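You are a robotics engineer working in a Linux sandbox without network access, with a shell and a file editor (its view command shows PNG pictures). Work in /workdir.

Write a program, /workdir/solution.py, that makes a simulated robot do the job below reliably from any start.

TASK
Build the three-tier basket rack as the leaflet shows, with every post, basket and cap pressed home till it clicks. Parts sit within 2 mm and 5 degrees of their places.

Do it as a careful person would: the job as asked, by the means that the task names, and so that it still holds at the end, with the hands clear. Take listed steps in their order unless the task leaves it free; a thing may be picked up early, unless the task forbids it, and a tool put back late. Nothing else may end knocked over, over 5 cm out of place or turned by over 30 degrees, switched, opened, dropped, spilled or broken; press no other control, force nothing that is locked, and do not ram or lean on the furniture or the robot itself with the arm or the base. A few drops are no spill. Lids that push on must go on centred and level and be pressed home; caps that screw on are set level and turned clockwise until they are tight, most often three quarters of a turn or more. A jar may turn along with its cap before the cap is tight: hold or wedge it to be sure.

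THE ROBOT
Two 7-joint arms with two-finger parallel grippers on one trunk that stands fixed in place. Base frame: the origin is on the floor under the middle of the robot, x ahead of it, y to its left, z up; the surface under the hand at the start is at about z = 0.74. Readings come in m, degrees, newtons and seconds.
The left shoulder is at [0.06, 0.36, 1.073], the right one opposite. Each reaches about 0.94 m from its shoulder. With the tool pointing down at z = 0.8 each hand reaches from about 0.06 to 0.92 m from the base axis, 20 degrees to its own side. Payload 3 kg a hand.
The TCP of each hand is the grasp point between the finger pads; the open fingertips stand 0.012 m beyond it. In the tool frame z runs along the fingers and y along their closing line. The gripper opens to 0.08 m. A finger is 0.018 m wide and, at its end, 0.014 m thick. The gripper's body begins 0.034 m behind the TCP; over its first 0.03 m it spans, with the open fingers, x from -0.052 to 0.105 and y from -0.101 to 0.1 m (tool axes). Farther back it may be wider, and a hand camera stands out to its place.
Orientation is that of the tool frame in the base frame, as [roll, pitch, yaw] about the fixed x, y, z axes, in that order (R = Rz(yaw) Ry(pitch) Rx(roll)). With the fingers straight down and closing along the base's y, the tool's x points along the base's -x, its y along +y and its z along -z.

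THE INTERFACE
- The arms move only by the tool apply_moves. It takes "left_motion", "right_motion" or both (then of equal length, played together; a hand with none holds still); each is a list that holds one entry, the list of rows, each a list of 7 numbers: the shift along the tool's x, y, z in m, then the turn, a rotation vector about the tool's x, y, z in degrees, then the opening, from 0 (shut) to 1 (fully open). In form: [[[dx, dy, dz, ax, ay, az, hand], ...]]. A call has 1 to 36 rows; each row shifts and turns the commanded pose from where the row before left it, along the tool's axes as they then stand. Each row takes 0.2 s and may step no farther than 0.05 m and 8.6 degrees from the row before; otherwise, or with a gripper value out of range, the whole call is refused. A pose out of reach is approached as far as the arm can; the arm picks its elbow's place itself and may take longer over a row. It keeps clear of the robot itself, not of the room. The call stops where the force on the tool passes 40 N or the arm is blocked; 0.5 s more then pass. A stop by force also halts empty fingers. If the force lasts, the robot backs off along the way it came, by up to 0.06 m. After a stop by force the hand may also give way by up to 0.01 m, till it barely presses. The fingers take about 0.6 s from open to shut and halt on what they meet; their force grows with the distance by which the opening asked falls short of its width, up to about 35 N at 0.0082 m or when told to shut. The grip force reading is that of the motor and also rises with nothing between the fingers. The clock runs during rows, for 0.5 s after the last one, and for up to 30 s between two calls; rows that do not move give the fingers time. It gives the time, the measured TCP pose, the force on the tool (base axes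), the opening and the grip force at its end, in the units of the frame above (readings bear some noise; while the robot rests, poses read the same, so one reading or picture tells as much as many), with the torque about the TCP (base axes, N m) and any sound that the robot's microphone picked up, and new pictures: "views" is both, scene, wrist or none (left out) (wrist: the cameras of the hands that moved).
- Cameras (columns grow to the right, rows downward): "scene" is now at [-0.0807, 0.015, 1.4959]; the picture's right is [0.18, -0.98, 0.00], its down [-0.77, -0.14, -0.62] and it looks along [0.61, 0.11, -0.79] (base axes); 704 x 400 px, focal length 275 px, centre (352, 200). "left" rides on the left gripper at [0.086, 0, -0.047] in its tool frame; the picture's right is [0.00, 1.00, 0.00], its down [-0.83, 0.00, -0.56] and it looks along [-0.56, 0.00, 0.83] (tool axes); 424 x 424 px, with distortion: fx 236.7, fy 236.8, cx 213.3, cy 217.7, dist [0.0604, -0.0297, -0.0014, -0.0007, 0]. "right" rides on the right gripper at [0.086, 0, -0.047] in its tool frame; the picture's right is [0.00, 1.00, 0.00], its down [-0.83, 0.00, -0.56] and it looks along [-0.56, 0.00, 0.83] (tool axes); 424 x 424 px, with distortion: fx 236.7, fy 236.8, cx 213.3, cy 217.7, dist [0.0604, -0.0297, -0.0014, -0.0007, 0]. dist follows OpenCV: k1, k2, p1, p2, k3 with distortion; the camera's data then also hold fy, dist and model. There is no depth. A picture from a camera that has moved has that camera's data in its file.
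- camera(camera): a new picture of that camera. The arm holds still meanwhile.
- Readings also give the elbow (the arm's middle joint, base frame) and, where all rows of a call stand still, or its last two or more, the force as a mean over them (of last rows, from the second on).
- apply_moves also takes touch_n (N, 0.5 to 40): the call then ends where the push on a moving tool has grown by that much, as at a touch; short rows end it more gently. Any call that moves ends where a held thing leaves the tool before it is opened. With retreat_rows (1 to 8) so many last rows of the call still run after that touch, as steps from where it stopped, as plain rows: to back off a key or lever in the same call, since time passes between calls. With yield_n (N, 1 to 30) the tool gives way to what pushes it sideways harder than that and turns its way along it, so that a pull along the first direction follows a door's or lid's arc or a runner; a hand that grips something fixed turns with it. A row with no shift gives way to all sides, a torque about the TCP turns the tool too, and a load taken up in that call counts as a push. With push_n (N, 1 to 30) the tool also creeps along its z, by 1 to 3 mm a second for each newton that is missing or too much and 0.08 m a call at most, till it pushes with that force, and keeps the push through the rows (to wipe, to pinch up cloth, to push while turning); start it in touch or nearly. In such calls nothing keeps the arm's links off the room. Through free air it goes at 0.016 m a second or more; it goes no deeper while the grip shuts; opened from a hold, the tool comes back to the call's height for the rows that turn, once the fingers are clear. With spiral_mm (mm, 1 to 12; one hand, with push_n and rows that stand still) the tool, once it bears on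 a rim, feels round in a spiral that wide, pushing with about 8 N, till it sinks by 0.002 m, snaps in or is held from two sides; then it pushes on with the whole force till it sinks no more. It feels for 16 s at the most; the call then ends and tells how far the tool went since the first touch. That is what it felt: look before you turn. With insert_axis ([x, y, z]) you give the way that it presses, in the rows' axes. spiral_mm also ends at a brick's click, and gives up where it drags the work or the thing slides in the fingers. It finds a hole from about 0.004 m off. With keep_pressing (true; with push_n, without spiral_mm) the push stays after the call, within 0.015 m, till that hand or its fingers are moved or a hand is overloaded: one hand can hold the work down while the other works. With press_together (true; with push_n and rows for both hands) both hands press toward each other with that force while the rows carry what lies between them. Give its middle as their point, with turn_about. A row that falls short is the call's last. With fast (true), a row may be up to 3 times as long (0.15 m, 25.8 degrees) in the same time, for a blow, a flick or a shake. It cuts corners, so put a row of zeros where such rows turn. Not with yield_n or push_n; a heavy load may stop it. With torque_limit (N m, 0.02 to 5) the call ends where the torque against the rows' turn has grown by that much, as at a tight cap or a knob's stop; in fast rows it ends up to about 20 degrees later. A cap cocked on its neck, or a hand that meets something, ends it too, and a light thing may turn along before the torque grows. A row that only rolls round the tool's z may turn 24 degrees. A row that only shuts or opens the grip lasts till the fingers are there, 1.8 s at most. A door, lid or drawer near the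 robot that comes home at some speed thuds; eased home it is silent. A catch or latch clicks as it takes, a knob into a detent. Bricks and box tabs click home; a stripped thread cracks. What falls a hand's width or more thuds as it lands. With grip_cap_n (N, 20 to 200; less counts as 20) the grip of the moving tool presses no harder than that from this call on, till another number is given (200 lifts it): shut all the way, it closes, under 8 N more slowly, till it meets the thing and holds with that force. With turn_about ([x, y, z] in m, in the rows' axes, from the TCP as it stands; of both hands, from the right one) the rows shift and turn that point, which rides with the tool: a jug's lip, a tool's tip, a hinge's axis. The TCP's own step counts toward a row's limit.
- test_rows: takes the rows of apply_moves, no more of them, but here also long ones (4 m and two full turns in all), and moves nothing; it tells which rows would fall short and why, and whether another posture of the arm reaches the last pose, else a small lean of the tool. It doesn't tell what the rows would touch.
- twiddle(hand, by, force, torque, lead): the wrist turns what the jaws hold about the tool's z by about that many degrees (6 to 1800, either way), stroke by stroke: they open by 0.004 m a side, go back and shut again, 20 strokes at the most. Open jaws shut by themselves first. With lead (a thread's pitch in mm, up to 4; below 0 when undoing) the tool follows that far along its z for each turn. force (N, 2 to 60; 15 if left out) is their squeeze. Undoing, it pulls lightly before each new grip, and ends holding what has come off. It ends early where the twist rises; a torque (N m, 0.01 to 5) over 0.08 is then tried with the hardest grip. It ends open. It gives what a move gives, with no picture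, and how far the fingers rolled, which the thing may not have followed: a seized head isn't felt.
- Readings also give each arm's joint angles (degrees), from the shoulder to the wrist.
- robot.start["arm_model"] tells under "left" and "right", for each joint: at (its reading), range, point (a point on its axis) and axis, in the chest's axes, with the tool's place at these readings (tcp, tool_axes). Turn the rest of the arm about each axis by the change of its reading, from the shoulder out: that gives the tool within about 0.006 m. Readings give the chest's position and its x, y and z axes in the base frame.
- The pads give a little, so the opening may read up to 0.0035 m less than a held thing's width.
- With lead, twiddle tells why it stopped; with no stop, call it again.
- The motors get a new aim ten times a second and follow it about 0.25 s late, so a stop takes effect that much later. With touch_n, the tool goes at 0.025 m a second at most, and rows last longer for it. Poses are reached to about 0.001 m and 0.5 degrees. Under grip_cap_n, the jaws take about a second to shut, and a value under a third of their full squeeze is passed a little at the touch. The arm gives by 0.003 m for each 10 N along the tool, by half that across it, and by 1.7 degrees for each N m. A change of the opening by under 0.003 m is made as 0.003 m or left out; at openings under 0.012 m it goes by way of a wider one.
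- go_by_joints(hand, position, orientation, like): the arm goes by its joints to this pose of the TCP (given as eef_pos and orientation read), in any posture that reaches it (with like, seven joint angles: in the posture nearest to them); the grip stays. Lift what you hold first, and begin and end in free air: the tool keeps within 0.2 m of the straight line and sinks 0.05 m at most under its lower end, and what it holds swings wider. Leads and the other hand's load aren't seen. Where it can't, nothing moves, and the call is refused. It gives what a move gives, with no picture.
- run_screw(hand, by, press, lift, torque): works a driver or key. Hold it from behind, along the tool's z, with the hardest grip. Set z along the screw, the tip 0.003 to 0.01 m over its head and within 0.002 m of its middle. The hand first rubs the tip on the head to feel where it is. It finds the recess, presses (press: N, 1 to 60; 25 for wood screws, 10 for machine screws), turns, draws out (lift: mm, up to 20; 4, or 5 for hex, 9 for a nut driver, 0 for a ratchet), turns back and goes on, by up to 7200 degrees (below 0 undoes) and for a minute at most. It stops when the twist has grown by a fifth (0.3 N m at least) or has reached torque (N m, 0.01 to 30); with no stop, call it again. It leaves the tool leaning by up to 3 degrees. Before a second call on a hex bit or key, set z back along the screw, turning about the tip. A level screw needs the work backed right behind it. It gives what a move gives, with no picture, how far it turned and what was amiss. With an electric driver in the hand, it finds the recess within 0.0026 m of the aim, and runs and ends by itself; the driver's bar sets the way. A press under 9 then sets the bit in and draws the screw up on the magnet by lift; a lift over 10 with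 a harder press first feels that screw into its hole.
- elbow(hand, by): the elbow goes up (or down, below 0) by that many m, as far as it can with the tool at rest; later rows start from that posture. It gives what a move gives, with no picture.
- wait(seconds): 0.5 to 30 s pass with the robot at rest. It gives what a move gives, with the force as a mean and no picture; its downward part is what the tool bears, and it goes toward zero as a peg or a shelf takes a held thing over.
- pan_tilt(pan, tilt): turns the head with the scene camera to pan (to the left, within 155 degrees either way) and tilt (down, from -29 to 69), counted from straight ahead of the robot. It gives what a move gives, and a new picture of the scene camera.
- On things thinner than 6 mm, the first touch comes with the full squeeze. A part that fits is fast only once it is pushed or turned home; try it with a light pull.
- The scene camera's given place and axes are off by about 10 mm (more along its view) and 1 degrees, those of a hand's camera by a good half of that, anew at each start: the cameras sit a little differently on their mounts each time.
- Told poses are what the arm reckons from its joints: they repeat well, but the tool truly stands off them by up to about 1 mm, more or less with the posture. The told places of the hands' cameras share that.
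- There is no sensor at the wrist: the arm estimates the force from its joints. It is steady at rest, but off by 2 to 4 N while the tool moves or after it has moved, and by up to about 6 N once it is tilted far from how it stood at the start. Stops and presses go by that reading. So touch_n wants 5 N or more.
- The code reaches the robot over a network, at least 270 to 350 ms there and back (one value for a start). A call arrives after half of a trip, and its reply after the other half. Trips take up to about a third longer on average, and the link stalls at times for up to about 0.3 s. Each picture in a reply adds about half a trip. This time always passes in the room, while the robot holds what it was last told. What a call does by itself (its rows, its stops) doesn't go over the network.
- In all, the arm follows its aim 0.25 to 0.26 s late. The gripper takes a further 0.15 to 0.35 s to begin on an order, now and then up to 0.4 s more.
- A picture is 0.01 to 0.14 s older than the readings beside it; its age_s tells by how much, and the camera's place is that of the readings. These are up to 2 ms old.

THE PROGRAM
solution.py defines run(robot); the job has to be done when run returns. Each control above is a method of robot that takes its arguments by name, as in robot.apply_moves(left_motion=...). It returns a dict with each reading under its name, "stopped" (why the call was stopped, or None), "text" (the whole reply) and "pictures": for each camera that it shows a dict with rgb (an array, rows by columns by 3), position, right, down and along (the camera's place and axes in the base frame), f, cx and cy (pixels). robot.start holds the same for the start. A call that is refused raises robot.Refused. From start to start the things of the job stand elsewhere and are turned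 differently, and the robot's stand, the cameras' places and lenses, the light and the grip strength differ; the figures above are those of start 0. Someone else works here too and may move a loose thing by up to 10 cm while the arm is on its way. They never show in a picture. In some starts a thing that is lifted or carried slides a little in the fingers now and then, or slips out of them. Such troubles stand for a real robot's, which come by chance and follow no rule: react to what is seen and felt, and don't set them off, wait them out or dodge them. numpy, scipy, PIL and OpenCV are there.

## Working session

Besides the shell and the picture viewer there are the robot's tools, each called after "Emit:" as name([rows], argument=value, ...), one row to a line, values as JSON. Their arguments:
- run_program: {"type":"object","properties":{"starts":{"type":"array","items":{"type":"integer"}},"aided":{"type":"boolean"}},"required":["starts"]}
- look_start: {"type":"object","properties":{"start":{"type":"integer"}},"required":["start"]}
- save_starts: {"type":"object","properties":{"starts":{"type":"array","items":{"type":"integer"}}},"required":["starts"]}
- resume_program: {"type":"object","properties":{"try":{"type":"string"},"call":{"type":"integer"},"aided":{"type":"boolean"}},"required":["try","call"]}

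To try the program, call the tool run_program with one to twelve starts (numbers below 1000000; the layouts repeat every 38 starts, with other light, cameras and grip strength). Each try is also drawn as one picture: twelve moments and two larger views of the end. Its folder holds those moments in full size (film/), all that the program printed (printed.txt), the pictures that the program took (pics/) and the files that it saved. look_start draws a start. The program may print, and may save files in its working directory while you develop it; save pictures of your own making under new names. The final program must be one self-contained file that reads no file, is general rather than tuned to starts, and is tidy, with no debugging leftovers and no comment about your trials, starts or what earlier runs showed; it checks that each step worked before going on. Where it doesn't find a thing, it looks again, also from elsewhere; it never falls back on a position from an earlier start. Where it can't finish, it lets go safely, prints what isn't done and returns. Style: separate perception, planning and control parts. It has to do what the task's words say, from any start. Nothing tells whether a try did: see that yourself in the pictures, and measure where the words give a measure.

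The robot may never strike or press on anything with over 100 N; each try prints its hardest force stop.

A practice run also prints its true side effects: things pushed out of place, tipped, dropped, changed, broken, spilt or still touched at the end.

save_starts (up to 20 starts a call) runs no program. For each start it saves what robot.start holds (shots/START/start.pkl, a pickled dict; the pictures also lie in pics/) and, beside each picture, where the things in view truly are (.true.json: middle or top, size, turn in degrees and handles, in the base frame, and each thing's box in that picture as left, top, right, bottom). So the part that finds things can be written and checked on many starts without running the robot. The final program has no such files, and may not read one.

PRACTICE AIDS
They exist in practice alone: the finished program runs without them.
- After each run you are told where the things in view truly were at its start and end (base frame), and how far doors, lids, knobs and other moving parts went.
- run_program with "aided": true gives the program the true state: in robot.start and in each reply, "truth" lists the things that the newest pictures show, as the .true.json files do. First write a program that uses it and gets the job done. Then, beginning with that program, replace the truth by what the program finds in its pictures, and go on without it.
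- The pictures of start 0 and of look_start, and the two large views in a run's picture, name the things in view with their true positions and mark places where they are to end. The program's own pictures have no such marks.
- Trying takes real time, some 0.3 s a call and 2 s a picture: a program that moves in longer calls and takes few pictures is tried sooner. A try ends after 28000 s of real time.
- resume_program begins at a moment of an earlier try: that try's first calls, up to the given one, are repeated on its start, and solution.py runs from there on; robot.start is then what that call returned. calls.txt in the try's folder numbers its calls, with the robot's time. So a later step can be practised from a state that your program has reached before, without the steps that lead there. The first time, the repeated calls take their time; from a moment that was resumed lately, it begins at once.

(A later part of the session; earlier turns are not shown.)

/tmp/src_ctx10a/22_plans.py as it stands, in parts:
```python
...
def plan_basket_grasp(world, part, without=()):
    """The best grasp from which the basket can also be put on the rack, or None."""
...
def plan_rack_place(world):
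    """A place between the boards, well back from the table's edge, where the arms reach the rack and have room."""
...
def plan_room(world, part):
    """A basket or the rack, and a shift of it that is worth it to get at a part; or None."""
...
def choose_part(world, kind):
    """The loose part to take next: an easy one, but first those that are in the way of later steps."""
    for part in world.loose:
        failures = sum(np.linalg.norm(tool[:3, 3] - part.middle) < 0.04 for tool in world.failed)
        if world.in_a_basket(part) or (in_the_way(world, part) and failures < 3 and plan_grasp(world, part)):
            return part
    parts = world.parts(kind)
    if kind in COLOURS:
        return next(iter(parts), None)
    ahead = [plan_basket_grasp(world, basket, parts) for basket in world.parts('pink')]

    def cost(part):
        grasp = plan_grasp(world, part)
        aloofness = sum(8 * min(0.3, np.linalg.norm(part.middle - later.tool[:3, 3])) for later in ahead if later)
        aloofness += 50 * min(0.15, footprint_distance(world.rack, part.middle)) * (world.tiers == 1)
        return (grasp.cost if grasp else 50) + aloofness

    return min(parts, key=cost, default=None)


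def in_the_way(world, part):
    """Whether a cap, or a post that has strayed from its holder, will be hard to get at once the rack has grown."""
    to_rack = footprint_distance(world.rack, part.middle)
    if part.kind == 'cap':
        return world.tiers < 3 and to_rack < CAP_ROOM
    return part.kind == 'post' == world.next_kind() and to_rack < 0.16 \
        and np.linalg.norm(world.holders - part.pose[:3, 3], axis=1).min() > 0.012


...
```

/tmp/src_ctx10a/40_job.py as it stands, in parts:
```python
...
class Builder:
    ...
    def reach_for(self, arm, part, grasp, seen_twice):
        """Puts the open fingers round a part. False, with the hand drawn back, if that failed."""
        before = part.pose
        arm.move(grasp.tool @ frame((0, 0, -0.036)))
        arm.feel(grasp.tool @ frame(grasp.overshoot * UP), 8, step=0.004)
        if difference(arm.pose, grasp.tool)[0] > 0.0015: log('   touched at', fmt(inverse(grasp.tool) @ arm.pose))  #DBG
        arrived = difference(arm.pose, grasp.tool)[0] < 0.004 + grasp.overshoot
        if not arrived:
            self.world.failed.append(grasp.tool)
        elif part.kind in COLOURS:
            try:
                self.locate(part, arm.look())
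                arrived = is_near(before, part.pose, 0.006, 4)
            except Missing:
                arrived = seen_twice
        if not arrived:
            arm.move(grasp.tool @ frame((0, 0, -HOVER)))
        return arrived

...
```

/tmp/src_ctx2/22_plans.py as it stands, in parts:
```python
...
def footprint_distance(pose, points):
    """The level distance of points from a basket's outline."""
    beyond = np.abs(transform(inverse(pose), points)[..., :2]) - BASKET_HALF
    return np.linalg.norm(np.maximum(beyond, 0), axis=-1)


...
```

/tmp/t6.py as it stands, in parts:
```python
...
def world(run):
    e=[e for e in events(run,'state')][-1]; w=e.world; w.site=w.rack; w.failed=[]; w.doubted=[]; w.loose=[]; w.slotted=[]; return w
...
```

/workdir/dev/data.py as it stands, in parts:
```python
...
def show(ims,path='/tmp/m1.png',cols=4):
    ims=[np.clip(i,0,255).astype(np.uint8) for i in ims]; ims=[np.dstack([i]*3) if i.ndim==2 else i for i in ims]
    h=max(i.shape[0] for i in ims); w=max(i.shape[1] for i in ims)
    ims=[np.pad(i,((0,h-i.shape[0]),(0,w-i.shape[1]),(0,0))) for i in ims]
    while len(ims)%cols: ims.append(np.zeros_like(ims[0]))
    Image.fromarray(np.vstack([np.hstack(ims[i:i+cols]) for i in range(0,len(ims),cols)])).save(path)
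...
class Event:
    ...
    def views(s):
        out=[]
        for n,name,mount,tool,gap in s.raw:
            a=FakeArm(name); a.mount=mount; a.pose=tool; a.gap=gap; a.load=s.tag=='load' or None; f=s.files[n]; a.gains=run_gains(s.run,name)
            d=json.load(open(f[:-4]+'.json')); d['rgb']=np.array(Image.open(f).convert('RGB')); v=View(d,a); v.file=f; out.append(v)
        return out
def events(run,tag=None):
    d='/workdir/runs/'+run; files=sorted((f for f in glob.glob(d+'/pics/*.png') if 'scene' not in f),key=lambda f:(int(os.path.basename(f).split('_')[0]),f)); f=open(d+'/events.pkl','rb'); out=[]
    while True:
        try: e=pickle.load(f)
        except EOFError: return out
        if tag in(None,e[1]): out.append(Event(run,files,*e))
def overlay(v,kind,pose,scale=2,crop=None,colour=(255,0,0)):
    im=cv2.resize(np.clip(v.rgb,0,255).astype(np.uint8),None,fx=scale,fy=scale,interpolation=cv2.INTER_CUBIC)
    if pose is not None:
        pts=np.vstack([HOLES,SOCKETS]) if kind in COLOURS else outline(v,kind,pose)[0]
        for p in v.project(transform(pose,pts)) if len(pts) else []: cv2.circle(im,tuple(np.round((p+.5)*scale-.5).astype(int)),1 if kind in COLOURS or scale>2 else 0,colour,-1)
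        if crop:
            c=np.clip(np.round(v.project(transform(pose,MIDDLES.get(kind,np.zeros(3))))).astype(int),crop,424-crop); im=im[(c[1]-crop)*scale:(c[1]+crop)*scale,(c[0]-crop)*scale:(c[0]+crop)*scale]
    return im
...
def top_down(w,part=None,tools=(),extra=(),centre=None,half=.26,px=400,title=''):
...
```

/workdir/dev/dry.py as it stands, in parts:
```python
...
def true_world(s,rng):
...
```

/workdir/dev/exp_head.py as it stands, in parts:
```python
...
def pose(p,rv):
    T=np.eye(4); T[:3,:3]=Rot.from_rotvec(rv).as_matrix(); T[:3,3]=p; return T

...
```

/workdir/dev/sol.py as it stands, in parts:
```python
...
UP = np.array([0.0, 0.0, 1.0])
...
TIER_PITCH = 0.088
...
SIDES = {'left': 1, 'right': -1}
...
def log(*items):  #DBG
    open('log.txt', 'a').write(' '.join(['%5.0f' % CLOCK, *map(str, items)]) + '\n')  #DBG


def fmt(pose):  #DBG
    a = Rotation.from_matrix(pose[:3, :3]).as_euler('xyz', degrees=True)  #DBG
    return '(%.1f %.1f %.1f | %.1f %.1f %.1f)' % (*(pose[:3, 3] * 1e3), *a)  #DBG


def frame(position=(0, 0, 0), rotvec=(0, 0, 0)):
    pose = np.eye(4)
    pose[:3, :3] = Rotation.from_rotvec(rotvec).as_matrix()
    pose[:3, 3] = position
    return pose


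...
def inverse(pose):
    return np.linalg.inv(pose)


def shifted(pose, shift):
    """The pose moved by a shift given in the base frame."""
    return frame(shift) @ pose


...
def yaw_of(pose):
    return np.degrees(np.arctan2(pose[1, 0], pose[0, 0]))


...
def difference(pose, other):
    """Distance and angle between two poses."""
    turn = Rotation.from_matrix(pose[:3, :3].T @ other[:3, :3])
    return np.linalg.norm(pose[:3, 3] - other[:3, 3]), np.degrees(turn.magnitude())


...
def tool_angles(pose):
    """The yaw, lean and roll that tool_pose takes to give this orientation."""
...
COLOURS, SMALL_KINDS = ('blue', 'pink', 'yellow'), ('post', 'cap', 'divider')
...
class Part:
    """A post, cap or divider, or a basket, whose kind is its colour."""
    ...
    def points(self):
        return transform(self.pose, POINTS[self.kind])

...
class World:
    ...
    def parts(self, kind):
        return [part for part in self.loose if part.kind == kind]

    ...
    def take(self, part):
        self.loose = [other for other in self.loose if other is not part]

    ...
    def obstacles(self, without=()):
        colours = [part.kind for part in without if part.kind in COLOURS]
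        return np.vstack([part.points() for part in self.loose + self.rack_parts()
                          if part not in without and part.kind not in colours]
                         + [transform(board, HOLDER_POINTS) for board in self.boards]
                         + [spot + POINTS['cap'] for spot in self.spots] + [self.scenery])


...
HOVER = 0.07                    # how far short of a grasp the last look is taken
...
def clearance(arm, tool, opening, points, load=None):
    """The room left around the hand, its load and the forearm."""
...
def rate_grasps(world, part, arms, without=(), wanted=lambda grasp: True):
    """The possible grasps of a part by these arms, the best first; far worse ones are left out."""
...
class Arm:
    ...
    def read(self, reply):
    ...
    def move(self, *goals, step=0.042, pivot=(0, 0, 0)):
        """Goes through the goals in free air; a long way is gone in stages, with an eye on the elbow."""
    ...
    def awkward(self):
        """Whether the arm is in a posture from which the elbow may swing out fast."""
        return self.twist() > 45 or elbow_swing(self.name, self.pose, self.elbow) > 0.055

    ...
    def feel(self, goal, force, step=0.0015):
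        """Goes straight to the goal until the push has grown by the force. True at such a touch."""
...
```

```bash
cd /workdir/dev; awk '$1>1020' ../runs/048_start346/log.txt | cut -c1-200 | grep -v "posts \[\|spots \[\|follow\|rack (" | head -75; cat src/20_reach.py; sed -n 1,111p src/21_room.py
```

```text
 1026    elbow left 0.08 -> 0.05 [  7. -36. -13.]
 1029    locate cap (285.7 -462.2 740.4 | 0.1 0.0 0.0) -> (286.3 -463.5 740.4 | -0.1 0.0 0.0)
 1036    grip cap 0.0203 [-4.1, -1.9, 0.5]
 1038    slide -2.0
 1038    held 1.0 (-11.4 0.0 21.4 | 180.0 29.9 180.0) -> (-12.4 0.3 21.3 | -180.0 30.1 -180.0)
 1038 put aside right (495.0 -360.0 748.8 | 0.0 0.0 30.0) [30. 30. -0.]
 1049    down at (-0.2 0.2 0.2 | 0.2 0.1 -0.3)
 1052 pick cap (494.9 -359.8 748.8 | 0.0 0.1 30.4)
 1052    grasp right fit 0.06 [0. 0. 0.] 0.174
 1056    locate cap (494.9 -359.8 748.8 | 0.0 0.1 30.4) -> (493.9 -361.5 748.8 | -0.1 -0.1 30.4)
 1063    grip cap 0.0203 [-0.3, -1.5, -1.7]
 1064 fit cap right
 1070    slide -1.0
 1070    held 0.98 (0.6 0.0 23.5 | 180.0 0.0 180.0) -> (-0.9 -0.2 23.4 | 180.0 0.1 180.0)
 1079    poke (-0.4 -0.3 9.4 | -0.3 -0.0 0.0) [-1.2, -1.5, 1.6]
 1084    poke (0.8 1.2 9.6 | 0.1 -0.2 0.0) [-1.0, -0.9, 0.5]
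 1089    poke (1.8 0.4 1.3 | -0.0 0.2 0.0) [-0.8, 0.1, 0.1]
 1092    heard snap
 1092    press 20 (306.3 -153.6 982.9 | 180.0 0.0 -160.1) 0.0203
 1095 pick divider (330.0 255.0 748.8 | 0.0 0.0 92.0)
 1100    elbow right 0.06 -> 0.0 [-22. -30.  -1.]
 1103    locate divider (330.0 255.0 748.8 | 0.0 0.0 92.0) -> (331.0 255.1 748.9 | 0.4 0.1 90.4)
 1103    grasp left fit 16.58 [-90.   0.   0.] 0.032
 1110    locate divider (331.0 255.1 748.9 | 0.4 0.1 90.4) -> (330.7 255.1 748.9 | 0.4 0.1 90.1)
 1114    touched at (-0.6 0.4 -19.6 | 0.0 0.2 -0.1)
 1115    off 0 50.0 0.2 (330.7 255.1 858.9 | -180.0 0.0 90.1) [107.9, -2.2, -93.1, 173.6, -20.8, 6.7, -54.3]
 1115 TROUBLE the left arm fell short of its goal
 1119 pick divider (330.0 -354.0 748.8 | 0.0 0.0 92.0)
 1125    elbow left 0.17 -> 0.04 [ 18. -37. -11.]
 1131    locate divider (330.0 -354.0 748.8 | 0.0 0.0 92.0) -> (332.4 -355.4 749.0 | 0.3 0.1 90.1)
 1131    grasp right fit 16.92 [90.  0.  0.] 0.015
 1137    locate divider (332.4 -355.4 749.0 | 0.3 0.1 90.1) -> (333.0 -355.4 749.0 | 0.2 0.1 90.0)
 1146    grip divider 0.0019 [-1.5, -0.3, 1.3]
 1147 fit divider right
 1155    elbow right -0.27 -> -0.07 [  4. -44.  17.]
 1158    held 0.84 (-0.4 0.0 39.9 | -180.0 -0.1 -180.0) -> (-0.4 -0.6 39.9 | 179.5 -0.1 -179.6)
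 1177    poke (-0.3 0.9 -0.0 | -0.1 0.3 -0.0) [-2.3, -2.1, 0.7]
 1177    held 0.68 (-0.4 -0.6 39.9 | 179.5 -0.1 -179.6) -> (-0.4 -0.9 39.9 | 179.1 -0.0 -179.4)
 1177    in slot (0.6 0.8 -0.0 | -0.5 0.3 179.8)
 1189    tab 0.3
 1191 pick divider (330.7 255.1 748.9 | 0.4 0.1 90.1)
 1191    grasp left fit 24.58 [-90.   0.   0.] 0.032
 1202    locate divider (330.7 255.1 748.9 | 0.4 0.1 90.1) -> (330.6 255.1 748.9 | 0.4 0.1 90.1)
 1206    touched at (0.1 -0.0 -19.8 | -0.1 -0.1 0.1)
 1208    off 0 19.8 0.2 (330.6 255.1 858.9 | 180.0 0.0 90.1) [62.1, -29.8, -55.2, 172.9, -46.5, 34.4, -38.2]
 1208 TROUBLE the left arm fell short of its goal
 1212 pick divider (330.6 255.1 748.9 | 0.4 0.1 90.1)
 1212    grasp left fit 32.58 [-90.   0.   0.] 0.031
 1216    locate divider (330.6 255.1 748.9 | 0.4 0.1 90.1) -> (330.6 255.1 748.9 | 0.5 0.1 90.1)
 1220    touched at (0.2 0.2 -19.5 | 0.2 -0.4 0.1)
 1221    off 0 48.3 0.4 (330.6 255.1 858.9 | 180.0 0.0 90.1) [100.1, -3.6, -87.3, 173.5, -25.7, 7.4, -51.8]
 1221 TROUBLE the left arm fell short of its goal
 1232    elbow left 0.18 -> 0.04 [  9. -49.  -8.]
 1236    elbow left 0.05 -> 0.05 [ -5. -47. -10.]
 1265    elbow right -0.15 -> -0.06 [ 16. -38.  15.]
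 1268 survey {'post': 0, 'cap': 0, 'divider': 1, 'blue': 0, 'pink': 0, 'yellow': 0} table 0.7398 edge 0.252
 1268 stock {'post': 0, 'cap': 0, 'divider': 1, 'blue': 0, 'pink': 0, 'yellow': 0}
 1268 pick divider (330.0 255.0 748.8 | 0.0 0.0 92.0)
 1278    locate divider (330.0 255.0 748.8 | 0.0 0.0 92.0) -> (331.3 255.0 748.9 | 0.1 0.1 90.3)
 1278    grasp left fit 40.57 [-90.   0.   0.] 0.032
 1284    locate divider (331.3 255.0 748.9 | 0.1 0.1 90.3) -> (330.9 255.0 748.9 | 0.2 0.1 90.1)
 1289    touched at (-0.3 -0.1 -19.5 | 0.1 0.2 -0.1)
 1290    off 0 48.3 0.2 (330.9 255.0 858.9 | 180.0 0.0 90.1) [101.0, -3.3, -88.0, 173.3, -26.7, 7.7, -50.4]
 1290 TROUBLE the left arm fell short of its goal
 1294 pick divider (330.9 255.0 748.9 | 0.2 0.1 90.1)
 1294    grasp left fit 48.58 [-90.   0.   0.] 0.032
 1295    locate divider (330.9 255.0 748.9 | 0.2 0.1 90.1) -> (331.0 255.0 748.9 | 0.2 0.1 90.1)
 1300    touched at (-1.2 0.6 -14.5 | 0.1 -0.3 0.0)
 1301    off 0 53.5 0.3 (331.0 255.0 858.9 | 180.0 0.0 90.1) [140.0, -2.0, -123.8, 173.7, -15.3, 5.4, -58.4]
 1301 TROUBLE the left arm fell short of its goal
 1301    SHORT left hand would fall short: row 1, 2 (row 1: joint 4 at its end (1 is at the shoulder); short by 0.015 m and 0.0 degrees; another posture of the arm reaches the last pose) (336.0 252.4 
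 1302    off 4 14.8 0.2 (336.0 252.4 821.4 | -179.9 0.3 90.2) [127.1, -1.6, -110.4, 173.8, -13.7, 5.8, -59.6]
 1302    SHORT left hand would fall short: row 1 (row 1: joint 4 at its end (1 is at the shoulder); short by 0.014 m and 0.0 degrees; another posture of the arm reaches the last pose) (336.6 252.6 822
 1304    off 4 13.6 0.1 (336.6 252.6 822.2 | -180.0 0.3 90.1) [111.8, -2.0, -96.1, 173.6, -17.0, 6.4, -57.3]
 1315    elbow left 0.17 -> 0.07 [ 19. -52. -14.]
# ======================================================================================
# Planning
# ======================================================================================

SHORTEST_STRETCH, LONGEST_STRETCH = 0.185, 0.705
EASY_STRETCH = 0.23             # nearer to the shoulder than this, the elbow has to swing aside
WORK_WIDTH = 0.66               # all of a hand stays this near the middle between the boards
HOVER = 0.07                    # how far short of a grasp the last look is taken
PEEK_HEIGHT = 0.05              # at this height over its home a basket's floor clears the posts
PEEK_SHIFT = 0.155              # and this far to the side, all of it does
CARRY_HEIGHT = 0.065            # the least height of a carried part over the table
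CLIMB = 0.06                    # the most that a route rises in each of its steps
MOST_ACROSS = 0.23              # how far past the middle an arm may work
CAP_ROOM = 0.09                 # a cap nearer than this to the rack is hard to pick up
SHIFT_HEIGHT = 0.035            # how high a basket is lifted to be moved out of the way
SHIFT_COST = 8
FAR_AWAY = np.array([5.0, 0, 0])
SETTING_LEANS = (-26, 49)       # how far the tool can lean with its fingers at the table
CAP_SLACK = 19                  # a cap that is let go at this tilt still rights itself

# Where the tool's point is put: below a post's top, and above the other parts' own frames.
POST_GRIP, CAP_GRIP, STEM_GRIP, DIVIDER_GRIP, RIM_GRIP = 0.012, 0.0235, 0.004, 0.040, 0.0425
WIDTHS = {'post': 0.0162, 'cap': 0.0205, 'stem': 0.0132, 'divider': 0.0015, 'rim': 0.014}
CAP_ANYHOW = 0.023              # the width of a cap that is taken askew or by its ends
STANDARD_HOLDS = {kind: inverse(tool_pose(height * UP)) for kind, height in
                  (('post', POST_LENGTH - POST_GRIP), ('cap', CAP_GRIP), ('divider', DIVIDER_GRIP))}


def wrist_middle(arm, pose):
    """The tool yaw at which the wrist's last joint is in the middle of its range."""
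    x, y = pose[:2, 3] - SHOULDERS[arm][:2]
    return np.degrees(np.arctan2(y, x)) - 45 * SIDES[arm]


def wrist_angles(arm, pose):
    """Yaw, lean and roll, with the yaw counted the way round that the wrist can turn."""
    angles = tool_angles(pose)
    middle = wrist_middle(arm, pose) if np.hypot(*angles[1:]) < 60 else 0.0
    angles[0] = middle + wrap(angles[0] - middle)
    return angles


def stretch(arm, pose):
    """The distance from the shoulder to the wrist."""
    along = pose[:3, 2]
    wrist = pose[:3, 3] - 0.207 * along - SHOULDERS[arm]
    return np.linalg.norm(wrist - 0.088 * unit(wrist - along * (wrist @ along)))


def elbow_swing(arm, pose, elbow):
    """How far the elbow stands outward of the upright plane through shoulder and wrist."""
    wrist = transform(pose, (0, 0, -0.207)) - SHOULDERS[arm]
    return SIDES[arm] * unit(np.cross(UP, wrist)) @ (elbow - SHOULDERS[arm])


def reach_margin(arm, pose):
    """How much farther the arm could go at this pose; negative where it cannot get there."""
    distance = stretch(arm, pose)
    spare_turn = 150 - abs(wrap(tool_angles(pose)[0] - wrist_middle(arm, pose)))
    from_other_arm = np.hypot(*(pose[:2, 3] - 0.207 * pose[:2, 2] - SHOULDERS[arm][:2] * [1, -1])) - 0.26
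    return min(LONGEST_STRETCH - distance, distance - SHORTEST_STRETCH, spare_turn * 0.003, from_other_arm)


def within_reach(arm, pose, *reached):
    """The pose, moved level toward or away from the shoulder as far as the arm demands.

    The arm is taken to manage whatever stretch it has at the poses in `reached`.
    """
    known = [stretch(arm, other) for other in reached]
    shortest, longest = min([EASY_STRETCH, *known]) - 0.002, max([LONGEST_STRETCH, *known]) + 0.002
    for _ in range(4):
        distance = stretch(arm, pose)
        excess = distance - np.clip(distance, shortest, longest)
        pose = shifted(pose, excess * unit((SHOULDERS[arm] - pose[:3, 3]) * [1, 1, 0]))
    return pose


def hand_boxes(opening):
    """The hand as boxes in the tool frame, (low, high); the two finger ends come first."""
    half = opening / 2
    return np.array([((-0.009, half, -0.012), (0.009, half + 0.014, FINGERTIP)),
                     ((-0.009, -half - 0.014, -0.012), (0.009, -half, FINGERTIP)),
                     ((-0.011, half + 0.004, -0.034), (0.011, half + 0.026, -0.014)),
                     ((-0.011, -half - 0.026, -0.034), (0.011, -half - 0.004, -0.014)),
                     ((-0.035, -0.102, -0.11), (0.035, 0.102, -0.034)),
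                     ((-0.052, -0.05, -0.11), (0.105, 0.05, -0.034)),
                     ((-0.06, -0.06, -0.26), (0.06, 0.06, -0.11))])


HAND_OUTLINE = np.vstack([np.zeros(3), *(box(low, high) for low, high in hand_boxes(0)[4:]),
                          box((-0.08, -0.08, -0.2), (0.08, 0.08, -0.2))])


def box_distance(boxes, tool, points, ample=0.03):
    """The least distance between the points and boxes that ride on the tool; negative inside."""
    local = tool[:3, :3].T @ (points - tool[:3, 3]).T
    low, high = boxes.transpose(1, 2, 0)[..., None]
    local = local[:, ((local > low.min(1) - ample) & (local < high.max(1) + ample)).all(0)]
    beyond = np.maximum(low - local[:, None], local[:, None] - high)
    distance = np.sqrt((np.maximum(beyond, 0) ** 2).sum(0)) + np.minimum(beyond.max(0), 0)
    return distance.min(initial=ample)


def forearm_balls(arm, tool):
    """The middles of balls that take in the forearm, with the bulge on the inner side of the wrist."""
    wrist = transform(tool, (0, 0, -0.207))
    toward_elbow = unit(unit(SHOULDERS[arm] - wrist) + 0.3 * UP)
    hinge = unit(np.cross(tool[:3, 2], toward_elbow))
    places = np.array([(0, 0), (0.08, 0), (0.16, 0), (0, 0.062), (0.08, 0.04)])
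    return wrist + 0.088 * np.cross(hinge, tool[:3, 2]) + places @ [toward_elbow, -SIDES[arm] * hinge]


def clearance(arm, tool, opening, points, load=None):
    """The room left around the hand, its load and the forearm."""
    boxes, balls = hand_boxes(opening), forearm_balls(arm, tool)
    if load is not None:
        boxes = np.vstack([boxes, [[load.points().min(0), load.points().max(0)]]])
    high = points[points[:, 2] > balls[:, 2].min() - 0.1]
    return min(box_distance(boxes, tool, points), cdist(high, balls).min(initial=1.0) - 0.07)


def height_over_ground(world, tool, boxes):
    corners = transform(tool, np.vstack([box(low, high) for low, high in boxes]))
    return (corners[:, 2] - world.ground(corners, 0.003)).min()


def pose_cost(world, arm, tool, opening, points, least_room=0.003):
    """How cramped and strained the arm is at a pose; infinite where it cannot be."""
    reach = reach_margin(arm, tool)
    aside = transform(tool, HAND_OUTLINE)[:, 1] - world.middle[1]
    if reach < 0 or np.abs(aside).max() > WORK_WIDTH \
            or height_over_ground(world, tool, hand_boxes(opening)[2:]) < 0.003:
        return np.inf
    room = clearance(arm, tool, opening, points)
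    if room < least_room:
        return np.inf
    across = max(0.0, -SIDES[arm] * aside[0])
    folded = stretch(arm, shifted(tool, 0.03 * UP)) < EASY_STRETCH
    return (2 * (1 - ramp(room, 0, 0.02)) ** 2 + 2 * (room < 0.003) + 1 - ramp(reach, 0, 0.05) + 16 * folded
            + 3 * across + (np.inf if across > MOST_ACROSS else 10 * max(0.0, across - 0.15)))


def nearest_free_pose(world, arm, pose, opening, load):
    """The pose, drawn into the arm's reach, and raised if something is in the way there."""
    points = world.obstacles() if world.boards else np.zeros((0, 3))
    pose = within_reach(arm, pose)
    while pose[2, 3] < world.table + 0.42 and clearance(arm, pose, opening, points, load) < 0:
        log('   raised', fmt(pose))  #DBG
        pose = within_reach(arm, shifted(pose, 0.02 * UP))
    return pose


def tool_path(arm, start, goal, step=0.042, turn=7.5, pivot=(0, 0, 0)):
    """Evenly spaced poses up to the goal, along which the pivot goes straight."""
    ends = [wrist_angles(arm, pose) for pose in (start, goal)]
    points = [transform(pose, pivot) for pose in (start, goal)]
    sweep = np.linalg.norm(ends[1] - ends[0])
    length = np.linalg.norm(points[1] - points[0]) + np.radians(sweep) * np.linalg.norm(pivot)
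    count = max(1, int(np.ceil(length / step)), int(np.ceil(sweep / turn)))
    poses = [tool_pose(points[0] + u * (points[1] - points[0]), *(ends[0] + u * (ends[1] - ends[0])))
             @ frame(-np.asarray(pivot)) for u in np.arange(1, count + 1) / count]
    return [within_reach(arm, pose, start, goal) for pose in poses]


def plan_route(world, arm, start, goal, opening, load, pivot):
    """Waypoints that pass over everything on the way. A load is carried no higher than need be."""
    points = world.obstacles() if world.boards else np.zeros((0, 3))
    track = [start, *tool_path(arm, start, goal, 0.04, 7.5, pivot)]

    def raised(pose, z):
        return within_reach(arm, at_height(pose, z), pose, start, goal)

    def free_height(pose):
        z = world.table + CARRY_HEIGHT + load.points()[:, 2].max() if load else \
            max(pose[2, 3], world.table + (0.135 if world.boards else 0.22))
        while z < world.table + 0.42 and clearance(arm, raised(pose, z), opening, points, load) < 0.025:
            z += 0.015
        return z

    heights = ndimage.maximum_filter([free_height(pose) for pose in track], 3)
    heights[[0, -1]] = np.maximum(heights[[0, -1]], (start[2, 3], goal[2, 3]))
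    steps = np.arange(len(track))
    heights = (heights - CLIMB * np.abs(steps[:, None] - steps)).max(1)
    waypoints = [start, *map(raised, track, heights), goal]
    return [pose for before, pose in zip(waypoints, waypoints[1:])
            if not np.allclose(before, pose, atol=1e-5)] or [goal]
```

```bash
cd /workdir/dev; awk '$1>1300 && $1<1380' ../runs/048_start346/log.txt | cut -c1-200 | grep -v "posts \[\|spots \[\|follow\|rack (" | tail -22; for d in ../runs/0[34]*_start*; do s=${d##*start}; if [ $((s%38)) = 4 ]; then echo $d; grep -A8 "pick divider (3[23][0-9].[0-9] 2" $d/log.txt | grep "grasp\|touched\|grip\|TROUBLE\|off" | cut -c1-170| head -4; fi; done; awk '$2+0>1105 && $2+0<1117' ../runs/048_start346/calls.txt | cut -c1-260 | head; head -3 ../runs/048_start346/calls.txt | cut -c1-200
```

```text
 1301    off 0 53.5 0.3 (331.0 255.0 858.9 | 180.0 0.0 90.1) [140.0, -2.0, -123.8, 173.7, -15.3, 5.4, -58.4]
 1301 TROUBLE the left arm fell short of its goal
 1301    SHORT left hand would fall short: row 1, 2 (row 1: joint 4 at its end (1 is at the shoulder); short by 0.015 m and 0.0 degrees; another posture of the arm reaches the last pose) (336.0 252.4 
 1302    off 4 14.8 0.2 (336.0 252.4 821.4 | -179.9 0.3 90.2) [127.1, -1.6, -110.4, 173.8, -13.7, 5.8, -59.6]
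 1302    SHORT left hand would fall short: row 1 (row 1: joint 4 at its end (1 is at the shoulder); short by 0.014 m and 0.0 degrees; another posture of the arm reaches the last pose) (336.6 252.6 822
 1304    off 4 13.6 0.1 (336.6 252.6 822.2 | -180.0 0.3 90.1) [111.8, -2.0, -96.1, 173.6, -17.0, 6.4, -57.3]
 1315    elbow left 0.17 -> 0.07 [ 19. -52. -14.]
 1316    elbow left 0.07 -> 0.03 [ 10. -51.  -6.]
 1338    elbow right 0.07 -> 0.02 [-26. -44.  -3.]
 1350    elbow right -0.15 -> -0.07 [ 20. -37.  17.]
 1353 survey {'post': 0, 'cap': 0, 'divider': 1, 'blue': 0, 'pink': 0, 'yellow': 0} table 0.7398 edge 0.252
 1353 stock {'post': 0, 'cap': 0, 'divider': 1, 'blue': 0, 'pink': 0, 'yellow': 0}
 1353 pick divider (330.0 255.0 748.8 | 0.0 0.0 92.0)
 1363    locate divider (330.0 255.0 748.8 | 0.0 0.0 92.0) -> (331.5 255.1 748.9 | -0.1 0.1 90.3)
 1363    grasp left fit 56.57 [-90.   0.   0.] 0.032
 1369    locate divider (331.5 255.1 748.9 | -0.1 0.1 90.3) -> (331.0 255.1 748.9 | 0.0 0.1 90.1)
 1376    grip divider 0.0019 [2.2, 0.0, 1.1]
 1379 fit divider left
../runs/032_start4
../runs/036_start118
../runs/037_start118
../runs/038_start4
../runs/039_start156
../runs/041_start194
 1051    grasp left fit 16.57 [-90.   0.   0.] 0.032
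 1140    grasp left fit 20.58 [-90.   0.   0.] 0.031
 1161    off 0 20.0 0.3 (330.6 255.3 859.0 | 180.0 0.0 90.0) [63.8, -31.1, -57.5, 172.5, -48.8, 35.7, -36.8]
 1161 TROUBLE the left arm fell short of its goal
../runs/047_start308
../runs/048_start346
 1103    grasp left fit 16.58 [-90.   0.   0.] 0.032
 1114    touched at (-0.6 0.4 -19.6 | 0.0 0.2 -0.1)
 1115    off 0 50.0 0.2 (330.7 255.1 858.9 | -180.0 0.0 90.1) [107.9, -2.2, -93.1, 173.6, -20.8, 6.7, -54.3]
 1115 TROUBLE the left arm fell short of its goal
740 1106.8 s apply_moves
741 1107.1 s test_rows
742 1109.5 s apply_moves
743 1109.8 s camera
744 1111.8 s apply_moves
745 1114.0 s apply_moves
746 1115.2 s apply_moves
747 1115.6 s test_rows
1 0.3 s test_rows
2 2.7 s apply_moves
3 3.0 s test_rowsgrep: ../runs/038_start4/log.txt: No such file or directory
```

```bash
cd /workdir/dev; awk '$1>1045 && $1<1260' ../runs/041_start194/log.txt | cut -c1-200 | grep -v "posts \[\|spots \[\|follow\|rack (" | head -34; cat > a.py <<'EOF'
from data import *
ev=[e for e in events('048_start346','locate') if e.part.kind=='divider']
ims=[overlay(e.views[0],'divider',e.result,1) for e in ev if 1105<e.clock<1112 or e.clock>1365]
ev=[e for e in events('048_start365') if e.tag=='state'][-1]
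w=ev.world; w.site=w.rack
p=w.parts('pink')[0]
print(fmt(p.pose),[ (g.arm,round(g.cost,1),tool_angles(g.tool).round()) for g in rate_grasps(w,p,SIDES)][:5])
ims.append(top_down(w,p,half=.3,px=424))
e=[e for e in events('048_start365','locate')][-1]
ims.append(overlay(e.views[0],'pink',e.result,1))
show(ims)
EOF
./py -W ignore a.py
```

```text
 1046    elbow right 0.13 -> 0.07 [  4. -33. -23.]
 1048    elbow right 0.07 -> 0.04 [ -7. -31. -14.]
 1051    locate divider (330.0 252.0 748.9 | 0.0 0.0 92.0) -> (331.3 255.3 749.0 | -0.0 0.1 90.4)
 1051    grasp left fit 16.57 [-90.   0.   0.] 0.032
 1057    locate divider (331.3 255.3 749.0 | -0.0 0.1 90.4) -> (330.5 255.3 749.0 | 0.0 0.0 90.0)
 1063    off 0 47.8 0.4 (330.5 255.4 859.0 | 180.0 0.0 90.0) [97.7, -3.6, -85.3, 173.4, -27.3, 7.7, -50.1]
 1063 TROUBLE the left arm fell short of its goal
 1066 pick divider (333.0 -354.0 748.9 | 0.0 0.0 88.0)
 1072    elbow left 0.18 -> 0.05 [ 22. -37. -14.]
 1078    locate divider (333.0 -354.0 748.9 | 0.0 0.0 88.0) -> (332.6 -355.1 748.9 | 0.0 0.1 89.6)
 1078    grasp right fit 16.92 [90.  0.  0.] 0.015
 1084    locate divider (332.6 -355.1 748.9 | 0.0 0.1 89.6) -> (333.9 -355.1 748.9 | 0.0 0.1 89.4)
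 1093    grip divider 0.002 [0.9, 0.5, 0.9]
 1095 fit divider right
 1103    elbow right -0.27 -> -0.07 [  5. -45.  17.]
 1107    elbow right -0.13 -> -0.02 [ 34. -24.   8.]
 1107    held 0.68 (0.3 0.4 39.4 | -180.0 0.0 180.0) -> (0.3 1.4 39.4 | 180.0 0.0 -179.9)
 1127    poke (0.6 0.9 -0.2 | -0.0 -0.1 -0.1) [1.1, 0.3, 3.1]
 1127    held 0.68 (0.3 1.4 39.4 | 180.0 0.0 -179.9) -> (0.2 0.8 39.4 | -180.0 0.0 -179.7)
 1127    in slot (0.2 -0.7 -0.2 | 0.0 -0.1 -179.5)
 1138    tab -0.4
 1140 pick divider (330.5 255.3 749.0 | 0.0 0.0 90.0)
 1140    grasp left fit 20.58 [-90.   0.   0.] 0.031
 1146    elbow right 0.1 -> 0.08 [  5. -33. -24.]
 1148    elbow right 0.08 -> 0.05 [ -4. -31. -16.]
 1149    elbow right 0.05 -> 0.05 [ -4. -31. -16.]
 1154    locate divider (330.5 255.3 749.0 | 0.0 0.0 90.0) -> (330.5 255.3 749.0 | 0.1 0.0 90.0)
 1161    off 0 20.0 0.3 (330.6 255.3 859.0 | 180.0 0.0 90.0) [63.8, -31.1, -57.5, 172.5, -48.8, 35.7, -36.8]
 1161 TROUBLE the left arm fell short of its goal
 1164 pick divider (330.5 255.3 749.0 | 0.1 0.0 90.0)
 1164    grasp left fit 24.58 [-90.   0.   0.] 0.031
 1168    locate divider (330.5 255.3 749.0 | 0.1 0.0 90.0) -> (330.1 255.3 749.0 | 0.2 0.0 90.0)
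 1174    off 0 20.8 0.3 (330.3 255.3 859.0 | 180.0 0.0 90.0) [63.2, -31.1, -56.9, 172.8, -48.0, 35.2, -37.2]
 1174 TROUBLE the left arm fell short of its goal
(809.9 377.4 750.0 | 0.0 0.0 90.6) []
```

View /tmp/m1.png

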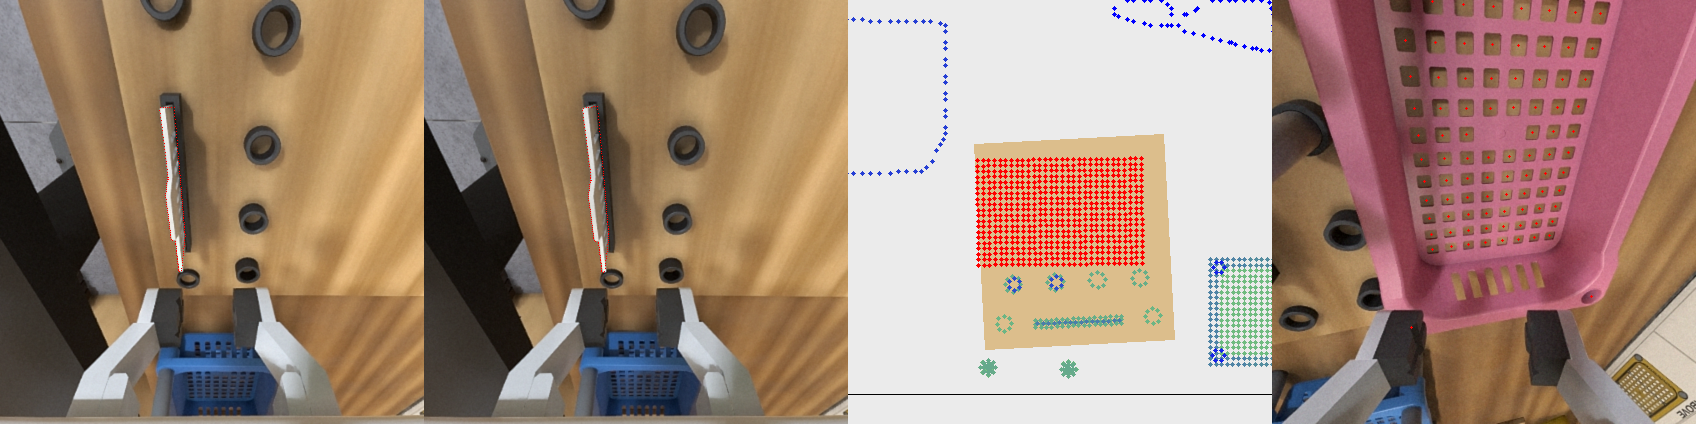

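```bash
cd /workdir/dev; cat > /tmp/q.py <<'EOF'
import glob,re,collections,math
n=0
for f in sorted(glob.glob('/workdir/runs/03[6-9]*_*/log.txt')+glob.glob('/workdir/runs/04[14-8]*_*/log.txt')):
    L=open(f).read().split('\n'); n+=1; out=[]
    for i,l in enumerate(L):
        m=re.search(r'locate (\w+) \((\S+) (\S+) .*\) -> \((\S+) (\S+)',l)
        if m:
            a,b,c,d=map(float,m.groups()[1:])
            if math.hypot(c-a,d-b)>18: out.append((l.split()[0],m[1],round(a),round(b),round(c-a),round(d-b)))
        m=re.search(r'locate (blue|pink|yellow) .* -> False',l)
        if m: out.append((l.split()[0],m[1],'gone'))
    if out: print(f.split('/')[3],out)
print(n)
EOF
python3 /tmp/q.py | cut -c1-200; sed -n 1,200p dry.py
```

```text
039_start183 [('527', 'yellow', 'gone'), ('640', 'yellow', 'gone'), ('751', 'yellow', 'gone'), ('867', 'yellow', 'gone'), ('984', 'yellow', 'gone')]
041_start206 [('179', 'blue', 567, 95, -75, -2)]
041_start219 [('576', 'blue', 506, -40, 1, -42)]
048_start365 [('385', 'pink', 858, 334, -50, 43)]
97
"""Kinematic dry run of planning + control on the true layouts."""
from data import *
import re, sol, io, contextlib, traceback
from multiprocessing import Pool
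class Fake:
    class Refused(Exception): pass
    def __init__(s):
        s.p={'left':tool_pose((.5,.265,1.04)),'right':tool_pose((.61,-.185,1.02))}; s.g={'left':.08,'right':.08}; s.t=0; s.w={'left':0,'right':0}
        s.start=s.rep(); s.hook=None
    def rep(s):
        r={'stopped':None,'clock':s.t,'text':'','pictures':{}}
        for n in s.p:
            r[n+'_eef_pos']=s.p[n][:3,3].copy(); r[n+'_orientation']=Rotation.from_matrix(s.p[n][:3,:3]).as_euler('xyz',degrees=True); r[n+'_finger_gap']=max(s.g[n],s.w[n]); r[n+'_ft_force']=[0,0,0]; r[n+'_joint angles']=[0]*7; r[n+'_elbow']=SHOULDERS[n]+.3*UP
        return r
    def test_rows(s,**k): return {'text':''}
    def apply_moves(s,left_motion=None,right_motion=None,**k):
        n='left' if left_motion else 'right'; rows=(left_motion or right_motion)[0]; assert 1<=len(rows)<=36
        for r in rows:
            assert np.linalg.norm(r[:3])<=.05 and np.linalg.norm(r[3:6])<=8.6 and 0<=r[6]<=1,r
            s.p[n]=s.p[n]@frame(r[:3],np.radians(r[3:6])); s.g[n]=r[6]*.08; s.t+=.2; s.hook(n,k)
        s.t+=.9
        return s.rep()
class NoView:
    def past(s,l): return s
def true_world(s,rng):
    w=World(); T=truth(s); divs=[t for t in T if 'divider' in t['name']]
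    w.boards=[level_frame((*t['centre'][:2],.749),wrap(t['yaw']+90,180)) for t in divs]
    mid=np.mean([b[:3,3] for b in w.boards],0); w.front_edge=mid[0]-.10
    w.scenery=block((mid[0]+.405,mid[1]-.15,.74),(mid[0]+.43,mid[1]+.2,1.0),.025)
    g=plane_grid(MAP_LOW,MAP_HIGH,MAP_STEP); w.bare=(g[...,0]>w.front_edge)&(g[...,1]<mid[1]+.5)&((g[...,0]<mid[0]+.2)|(g[...,1]<mid[1]+.42))&(g[...,0]<mid[0]+.38)
    for t in T:
        n=t['name']; c=np.array(t['centre'])
        if 'divider' in n: w.loose.append(Part('divider',level_frame((*c[:2],.749),t['yaw'])))
        elif 'basket' in n: k=n.split()[-2]; w.loose.append(Part(k,level_frame((*c[:2],.751),t['yaw'])))
        elif 'post' in n: w.loose.append(Part('post',frame((*c[:2],.749))))
        elif 'cap' in n:
            a=rng.uniform(0,6.28); tl=np.radians(t['tilt']); w.loose.append(Part('cap',centred('cap',c,np.array([np.sin(tl)*np.cos(a),np.sin(tl)*np.sin(a),np.cos(tl)]))))
    while len(w.parts('cap'))<4:
        p=np.array([mid[0]+rng.uniform(-.08,.05),mid[1]+rng.uniform(-.45,0),0]); p[2]=w.ground(p)
        if np.linalg.norm(w.obstacles()[:,:2]-p[:2],axis=1).min()>.035: w.loose.append(Part('cap',frame(p)))
    return w
RIM=lambda L:sum(abs(float(x))<6 for x in re.findall(r'pick (?:blue|pink|yellow).*\n.*?(-?[0-9]+)\. *\]',L))
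def one(s):
    os.makedirs(f'/tmp/dry/{s}',exist_ok=True); os.chdir(f'/tmp/dry/{s}'); open('log.txt','w')
    R=Fake(); B=Builder(R); B.world=true_world(s,np.random.default_rng(s)); B.surveyed=True; worst={'room':(1,''),'reach':(1,''),'arms':(1,'')}; cur=[None]
    def hook(n,k):
        a=B.arms[n]; p=R.p[n]; where=f'{n} t={R.t:.0f} {B.world.next_kind()}'
        worst['reach']=min(worst['reach'],(round(float(reach_margin(n,p)),3),where))
        if p[2,3]<1.08 and 'touch_n' not in k:
            near=[q for q in B.world.loose if np.linalg.norm(q.middle-p[:3,3])<.03 or (q.kind in('post','divider') and np.linalg.norm(q.middle-p[:3,3])<.05) or (q.kind in COLOURS and footprint_distance(q.pose,p[:3,3])<.001)]
            pts=B.world.obstacles(near); worst['room']=min(worst['room'],(round(float(box_distance(hand_boxes(.03)[2:],p,pts)),3),where))
        o=R.p['left' if n=='right' else 'right']; worst['arms']=min(worst['arms'],(round(box_distance(hand_boxes(.03)[2:],p,transform(o,np.vstack([block(*b,.03) for b in hand_boxes(.03)[2:]]))),3),where))
    R.hook=hook
    for a in B.arms.values():
        a.look=lambda:NoView()
        def pd(depth,force,step=0,a=a):
            if force==TOUCH: a.feel(shifted(a.aim,-.022*UP),6)
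            elif force==10: a.feel(shifted(a.aim,-.020*UP),6)
            else: a.clicks+=1
        a.push_down=pd
        def grip(part,width,a=a): R.w[a.name]=width; return Arm.grip(a,part,width)
        a.grip=grip
        def rel(a=a):
            p=Arm.release(a); R.w[a.name]=0; cur[0]=p
            if p.kind=='cap' and tilt_of(p.pose)<35: p.pose=frame((*p.middle[:2],B.world.ground(p.middle)))
            return p
        a.release=rel
    def locate(part,views): part.inspected=True
    B.locate=locate; B.take_stock=lambda:setattr(B,"surveyed",True); B.locate_rack=lambda v,as_seen=False:True; B.between_ribs=lambda a,s:True; B.feel_for_socket=lambda a,h,m:Builder.feel_for_socket(B,a,h,m)+.005; B.locate_load=lambda a,v:None
    def survey(): B.surveyed=True
    def ident():
        B.world.spots=[]; B.world.put(settled(B.world,cur[0]))
    B.identify_spots=ident
    B.survey=survey
    f=io.StringIO(); t=time.time()
    with contextlib.redirect_stdout(f):
        try: B.build(); B.finish()
        except Exception: print(traceback.format_exc()[-700:])
    L=open('log.txt').read()
    return f"{s} left {len(B.world.left_to_do())} sim {R.t:.0f} aside {L.count('put aside')} ho {L.count('hand over')} raised {L.count('raised')} rim {RIM(L)} {' | '.join('%s %.3f %s'%(k,*v) for k,v in worst.items() if v[0]<(.029 if k=='arms' else .007))} {sorted(set(f.getvalue().splitlines()))[:3] if 'File' not in f.getvalue() else f.getvalue()}"
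if __name__=='__main__':
    for r in Pool(2).imap(one,[int(a) for a in sys.argv[1:]] or range(38)): print(r,flush=True)
```

```bash
cd /workdir/dev; ./pe <<'EOF'
sub('22_plans.py', '''    if kind in COLOURS:
        return next(iter(parts), None)
''', '''    if kind in COLOURS:
        return (blocking_post(world, parts[0]) or parts[0]) if parts else None
''')
sub('22_plans.py', '''def in_the_way(world, part):''', '''def blocking_post(world, basket):
    """A post that has to make way before the basket can be grasped, or None."""
    posts = world.parts('post')
    grasp = posts and not plan_basket_grasp(world, basket) and plan_basket_grasp(world, basket, posts)
    if not grasp:
        return None
    return min(posts, key=lambda post: clearance(grasp.arm, grasp.tool, grasp.opening, post.points()))


def in_the_way(world, part):''')
sub('40_job.py', '''        before = part.pose
        arm.move(grasp.tool @ frame((0, 0, -0.036)))
        arm.feel(grasp.tool @ frame(grasp.overshoot * UP), 8, step=0.004)
        if difference(arm.pose, grasp.tool)[0] > 0.0015: log('   touched at', fmt(inverse(grasp.tool) @ arm.pose))  #DBG
        arrived = difference(arm.pose, grasp.tool)[0] < 0.004 + grasp.overshoot
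        if not arrived:
''', '''        before, just_short = part.pose, grasp.tool @ frame((0, 0, -0.036))
        arm.move(just_short)
        for _ in range(3 if arm.awkward() else 1):      # a fast swing of the elbow feels like a touch, too
            arm.feel(grasp.tool @ frame(grasp.overshoot * UP), 8, step=0.004)
            if difference(arm.pose, grasp.tool)[0] > 0.0015: log('   touched at', fmt(inverse(grasp.tool) @ arm.pose), arm.joints)  #DBG
            arrived = difference(arm.pose, grasp.tool)[0] < 0.004 + grasp.overshoot
            if arrived:
                break
        if not arrived:
''')
sub('40_job.py', '''            arm.move(grasp.tool @ frame((0, 0, -HOVER)))
        return arrived''', '''            arm.move(just_short)
        return arrived''')
EOF
cat > mc.py <<'EOF'
from dry import *
def job(s):
    os.makedirs(f'/tmp/dry/{s}',exist_ok=True); os.chdir(f'/tmp/dry/{s}')
    rng=np.random.default_rng(s); out=[]
    w0=true_world(s,rng); w0.site=w0.rack=plan_rack_place(w0)
    for kind in COLOURS:
        w=copy.copy(w0); w.loose=list(w0.loose)
        if kind!='blue':
            w.take(w.parts('blue')[0]); w.tiers=1
            for c in w.parts('cap'):
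                if in_the_way(w,c): w.take(c)
            for i in range(4 if kind=='pink' else 8):
                p=choose_part(w,'post'); w.take(p); w.filled=w.filled+[len(w.filled)]
                if i==3 and kind=='yellow': w.take(w.parts('pink')[0]); w.tiers=2; w.filled=[]; w.rack=shifted(w.rack,TIER_PITCH*UP)
        b=w.parts(kind)[0]; others=w.obstacles([b]); n=0
        for t in range(60):
            a=rng.uniform(0,6.28); d=rng.uniform(.03,.1); nb=Part(kind,shifted(b.pose,(d*np.cos(a),d*np.sin(a),0)))
            tall=others[others[:,2]>w.table+(.0 if kind=='blue' else .012)]
            if footprint_distance(nb.pose,tall).min()<.002: continue
            w2=copy.copy(w); w2.loose=[nb if p is b else p for p in w.loose]
            r='ok' if plan_basket_grasp(w2,nb) else 'post' if blocking_post(w2,nb) else 'room' if plan_room(w2,nb) else 'shiftable' if rate_grasps(w2,nb,SIDES) else 'NONE'
            out.append((s,kind,r,nb.pose[:2,3].round(2).tolist(),round(yaw_of(nb.pose)))); n+=1
            if n>=5: break
    return out
if __name__=='__main__':
    R=sum(Pool(2).map(job,range(38),1),[])
    print(sorted(collections.Counter((r[1],r[2]) for r in R).items()))
    for r in R:
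        if r[2] in('NONE','shiftable'): print(r)
EOF
time ./py -W ignore mc.py 2>&1 | tail -50
```

```text
[(('blue', 'ok'), 190), (('pink', 'NONE'), 2), (('pink', 'ok'), 184), (('pink', 'post'), 4), (('yellow', 'NONE'), 3), (('yellow', 'ok'), 187)]
(23, 'yellow', 'NONE', [0.96, -0.26], 2)
(23, 'yellow', 'NONE', [0.93, -0.28], 2)
(34, 'yellow', 'NONE', [0.95, -0.2], -46)
(37, 'pink', 'NONE', [0.95, 0.31], 135)
(37, 'pink', 'NONE', [0.95, 0.32], 135)
real	3m17.764s
user	6m27.110s
sys	0m0.299s
```

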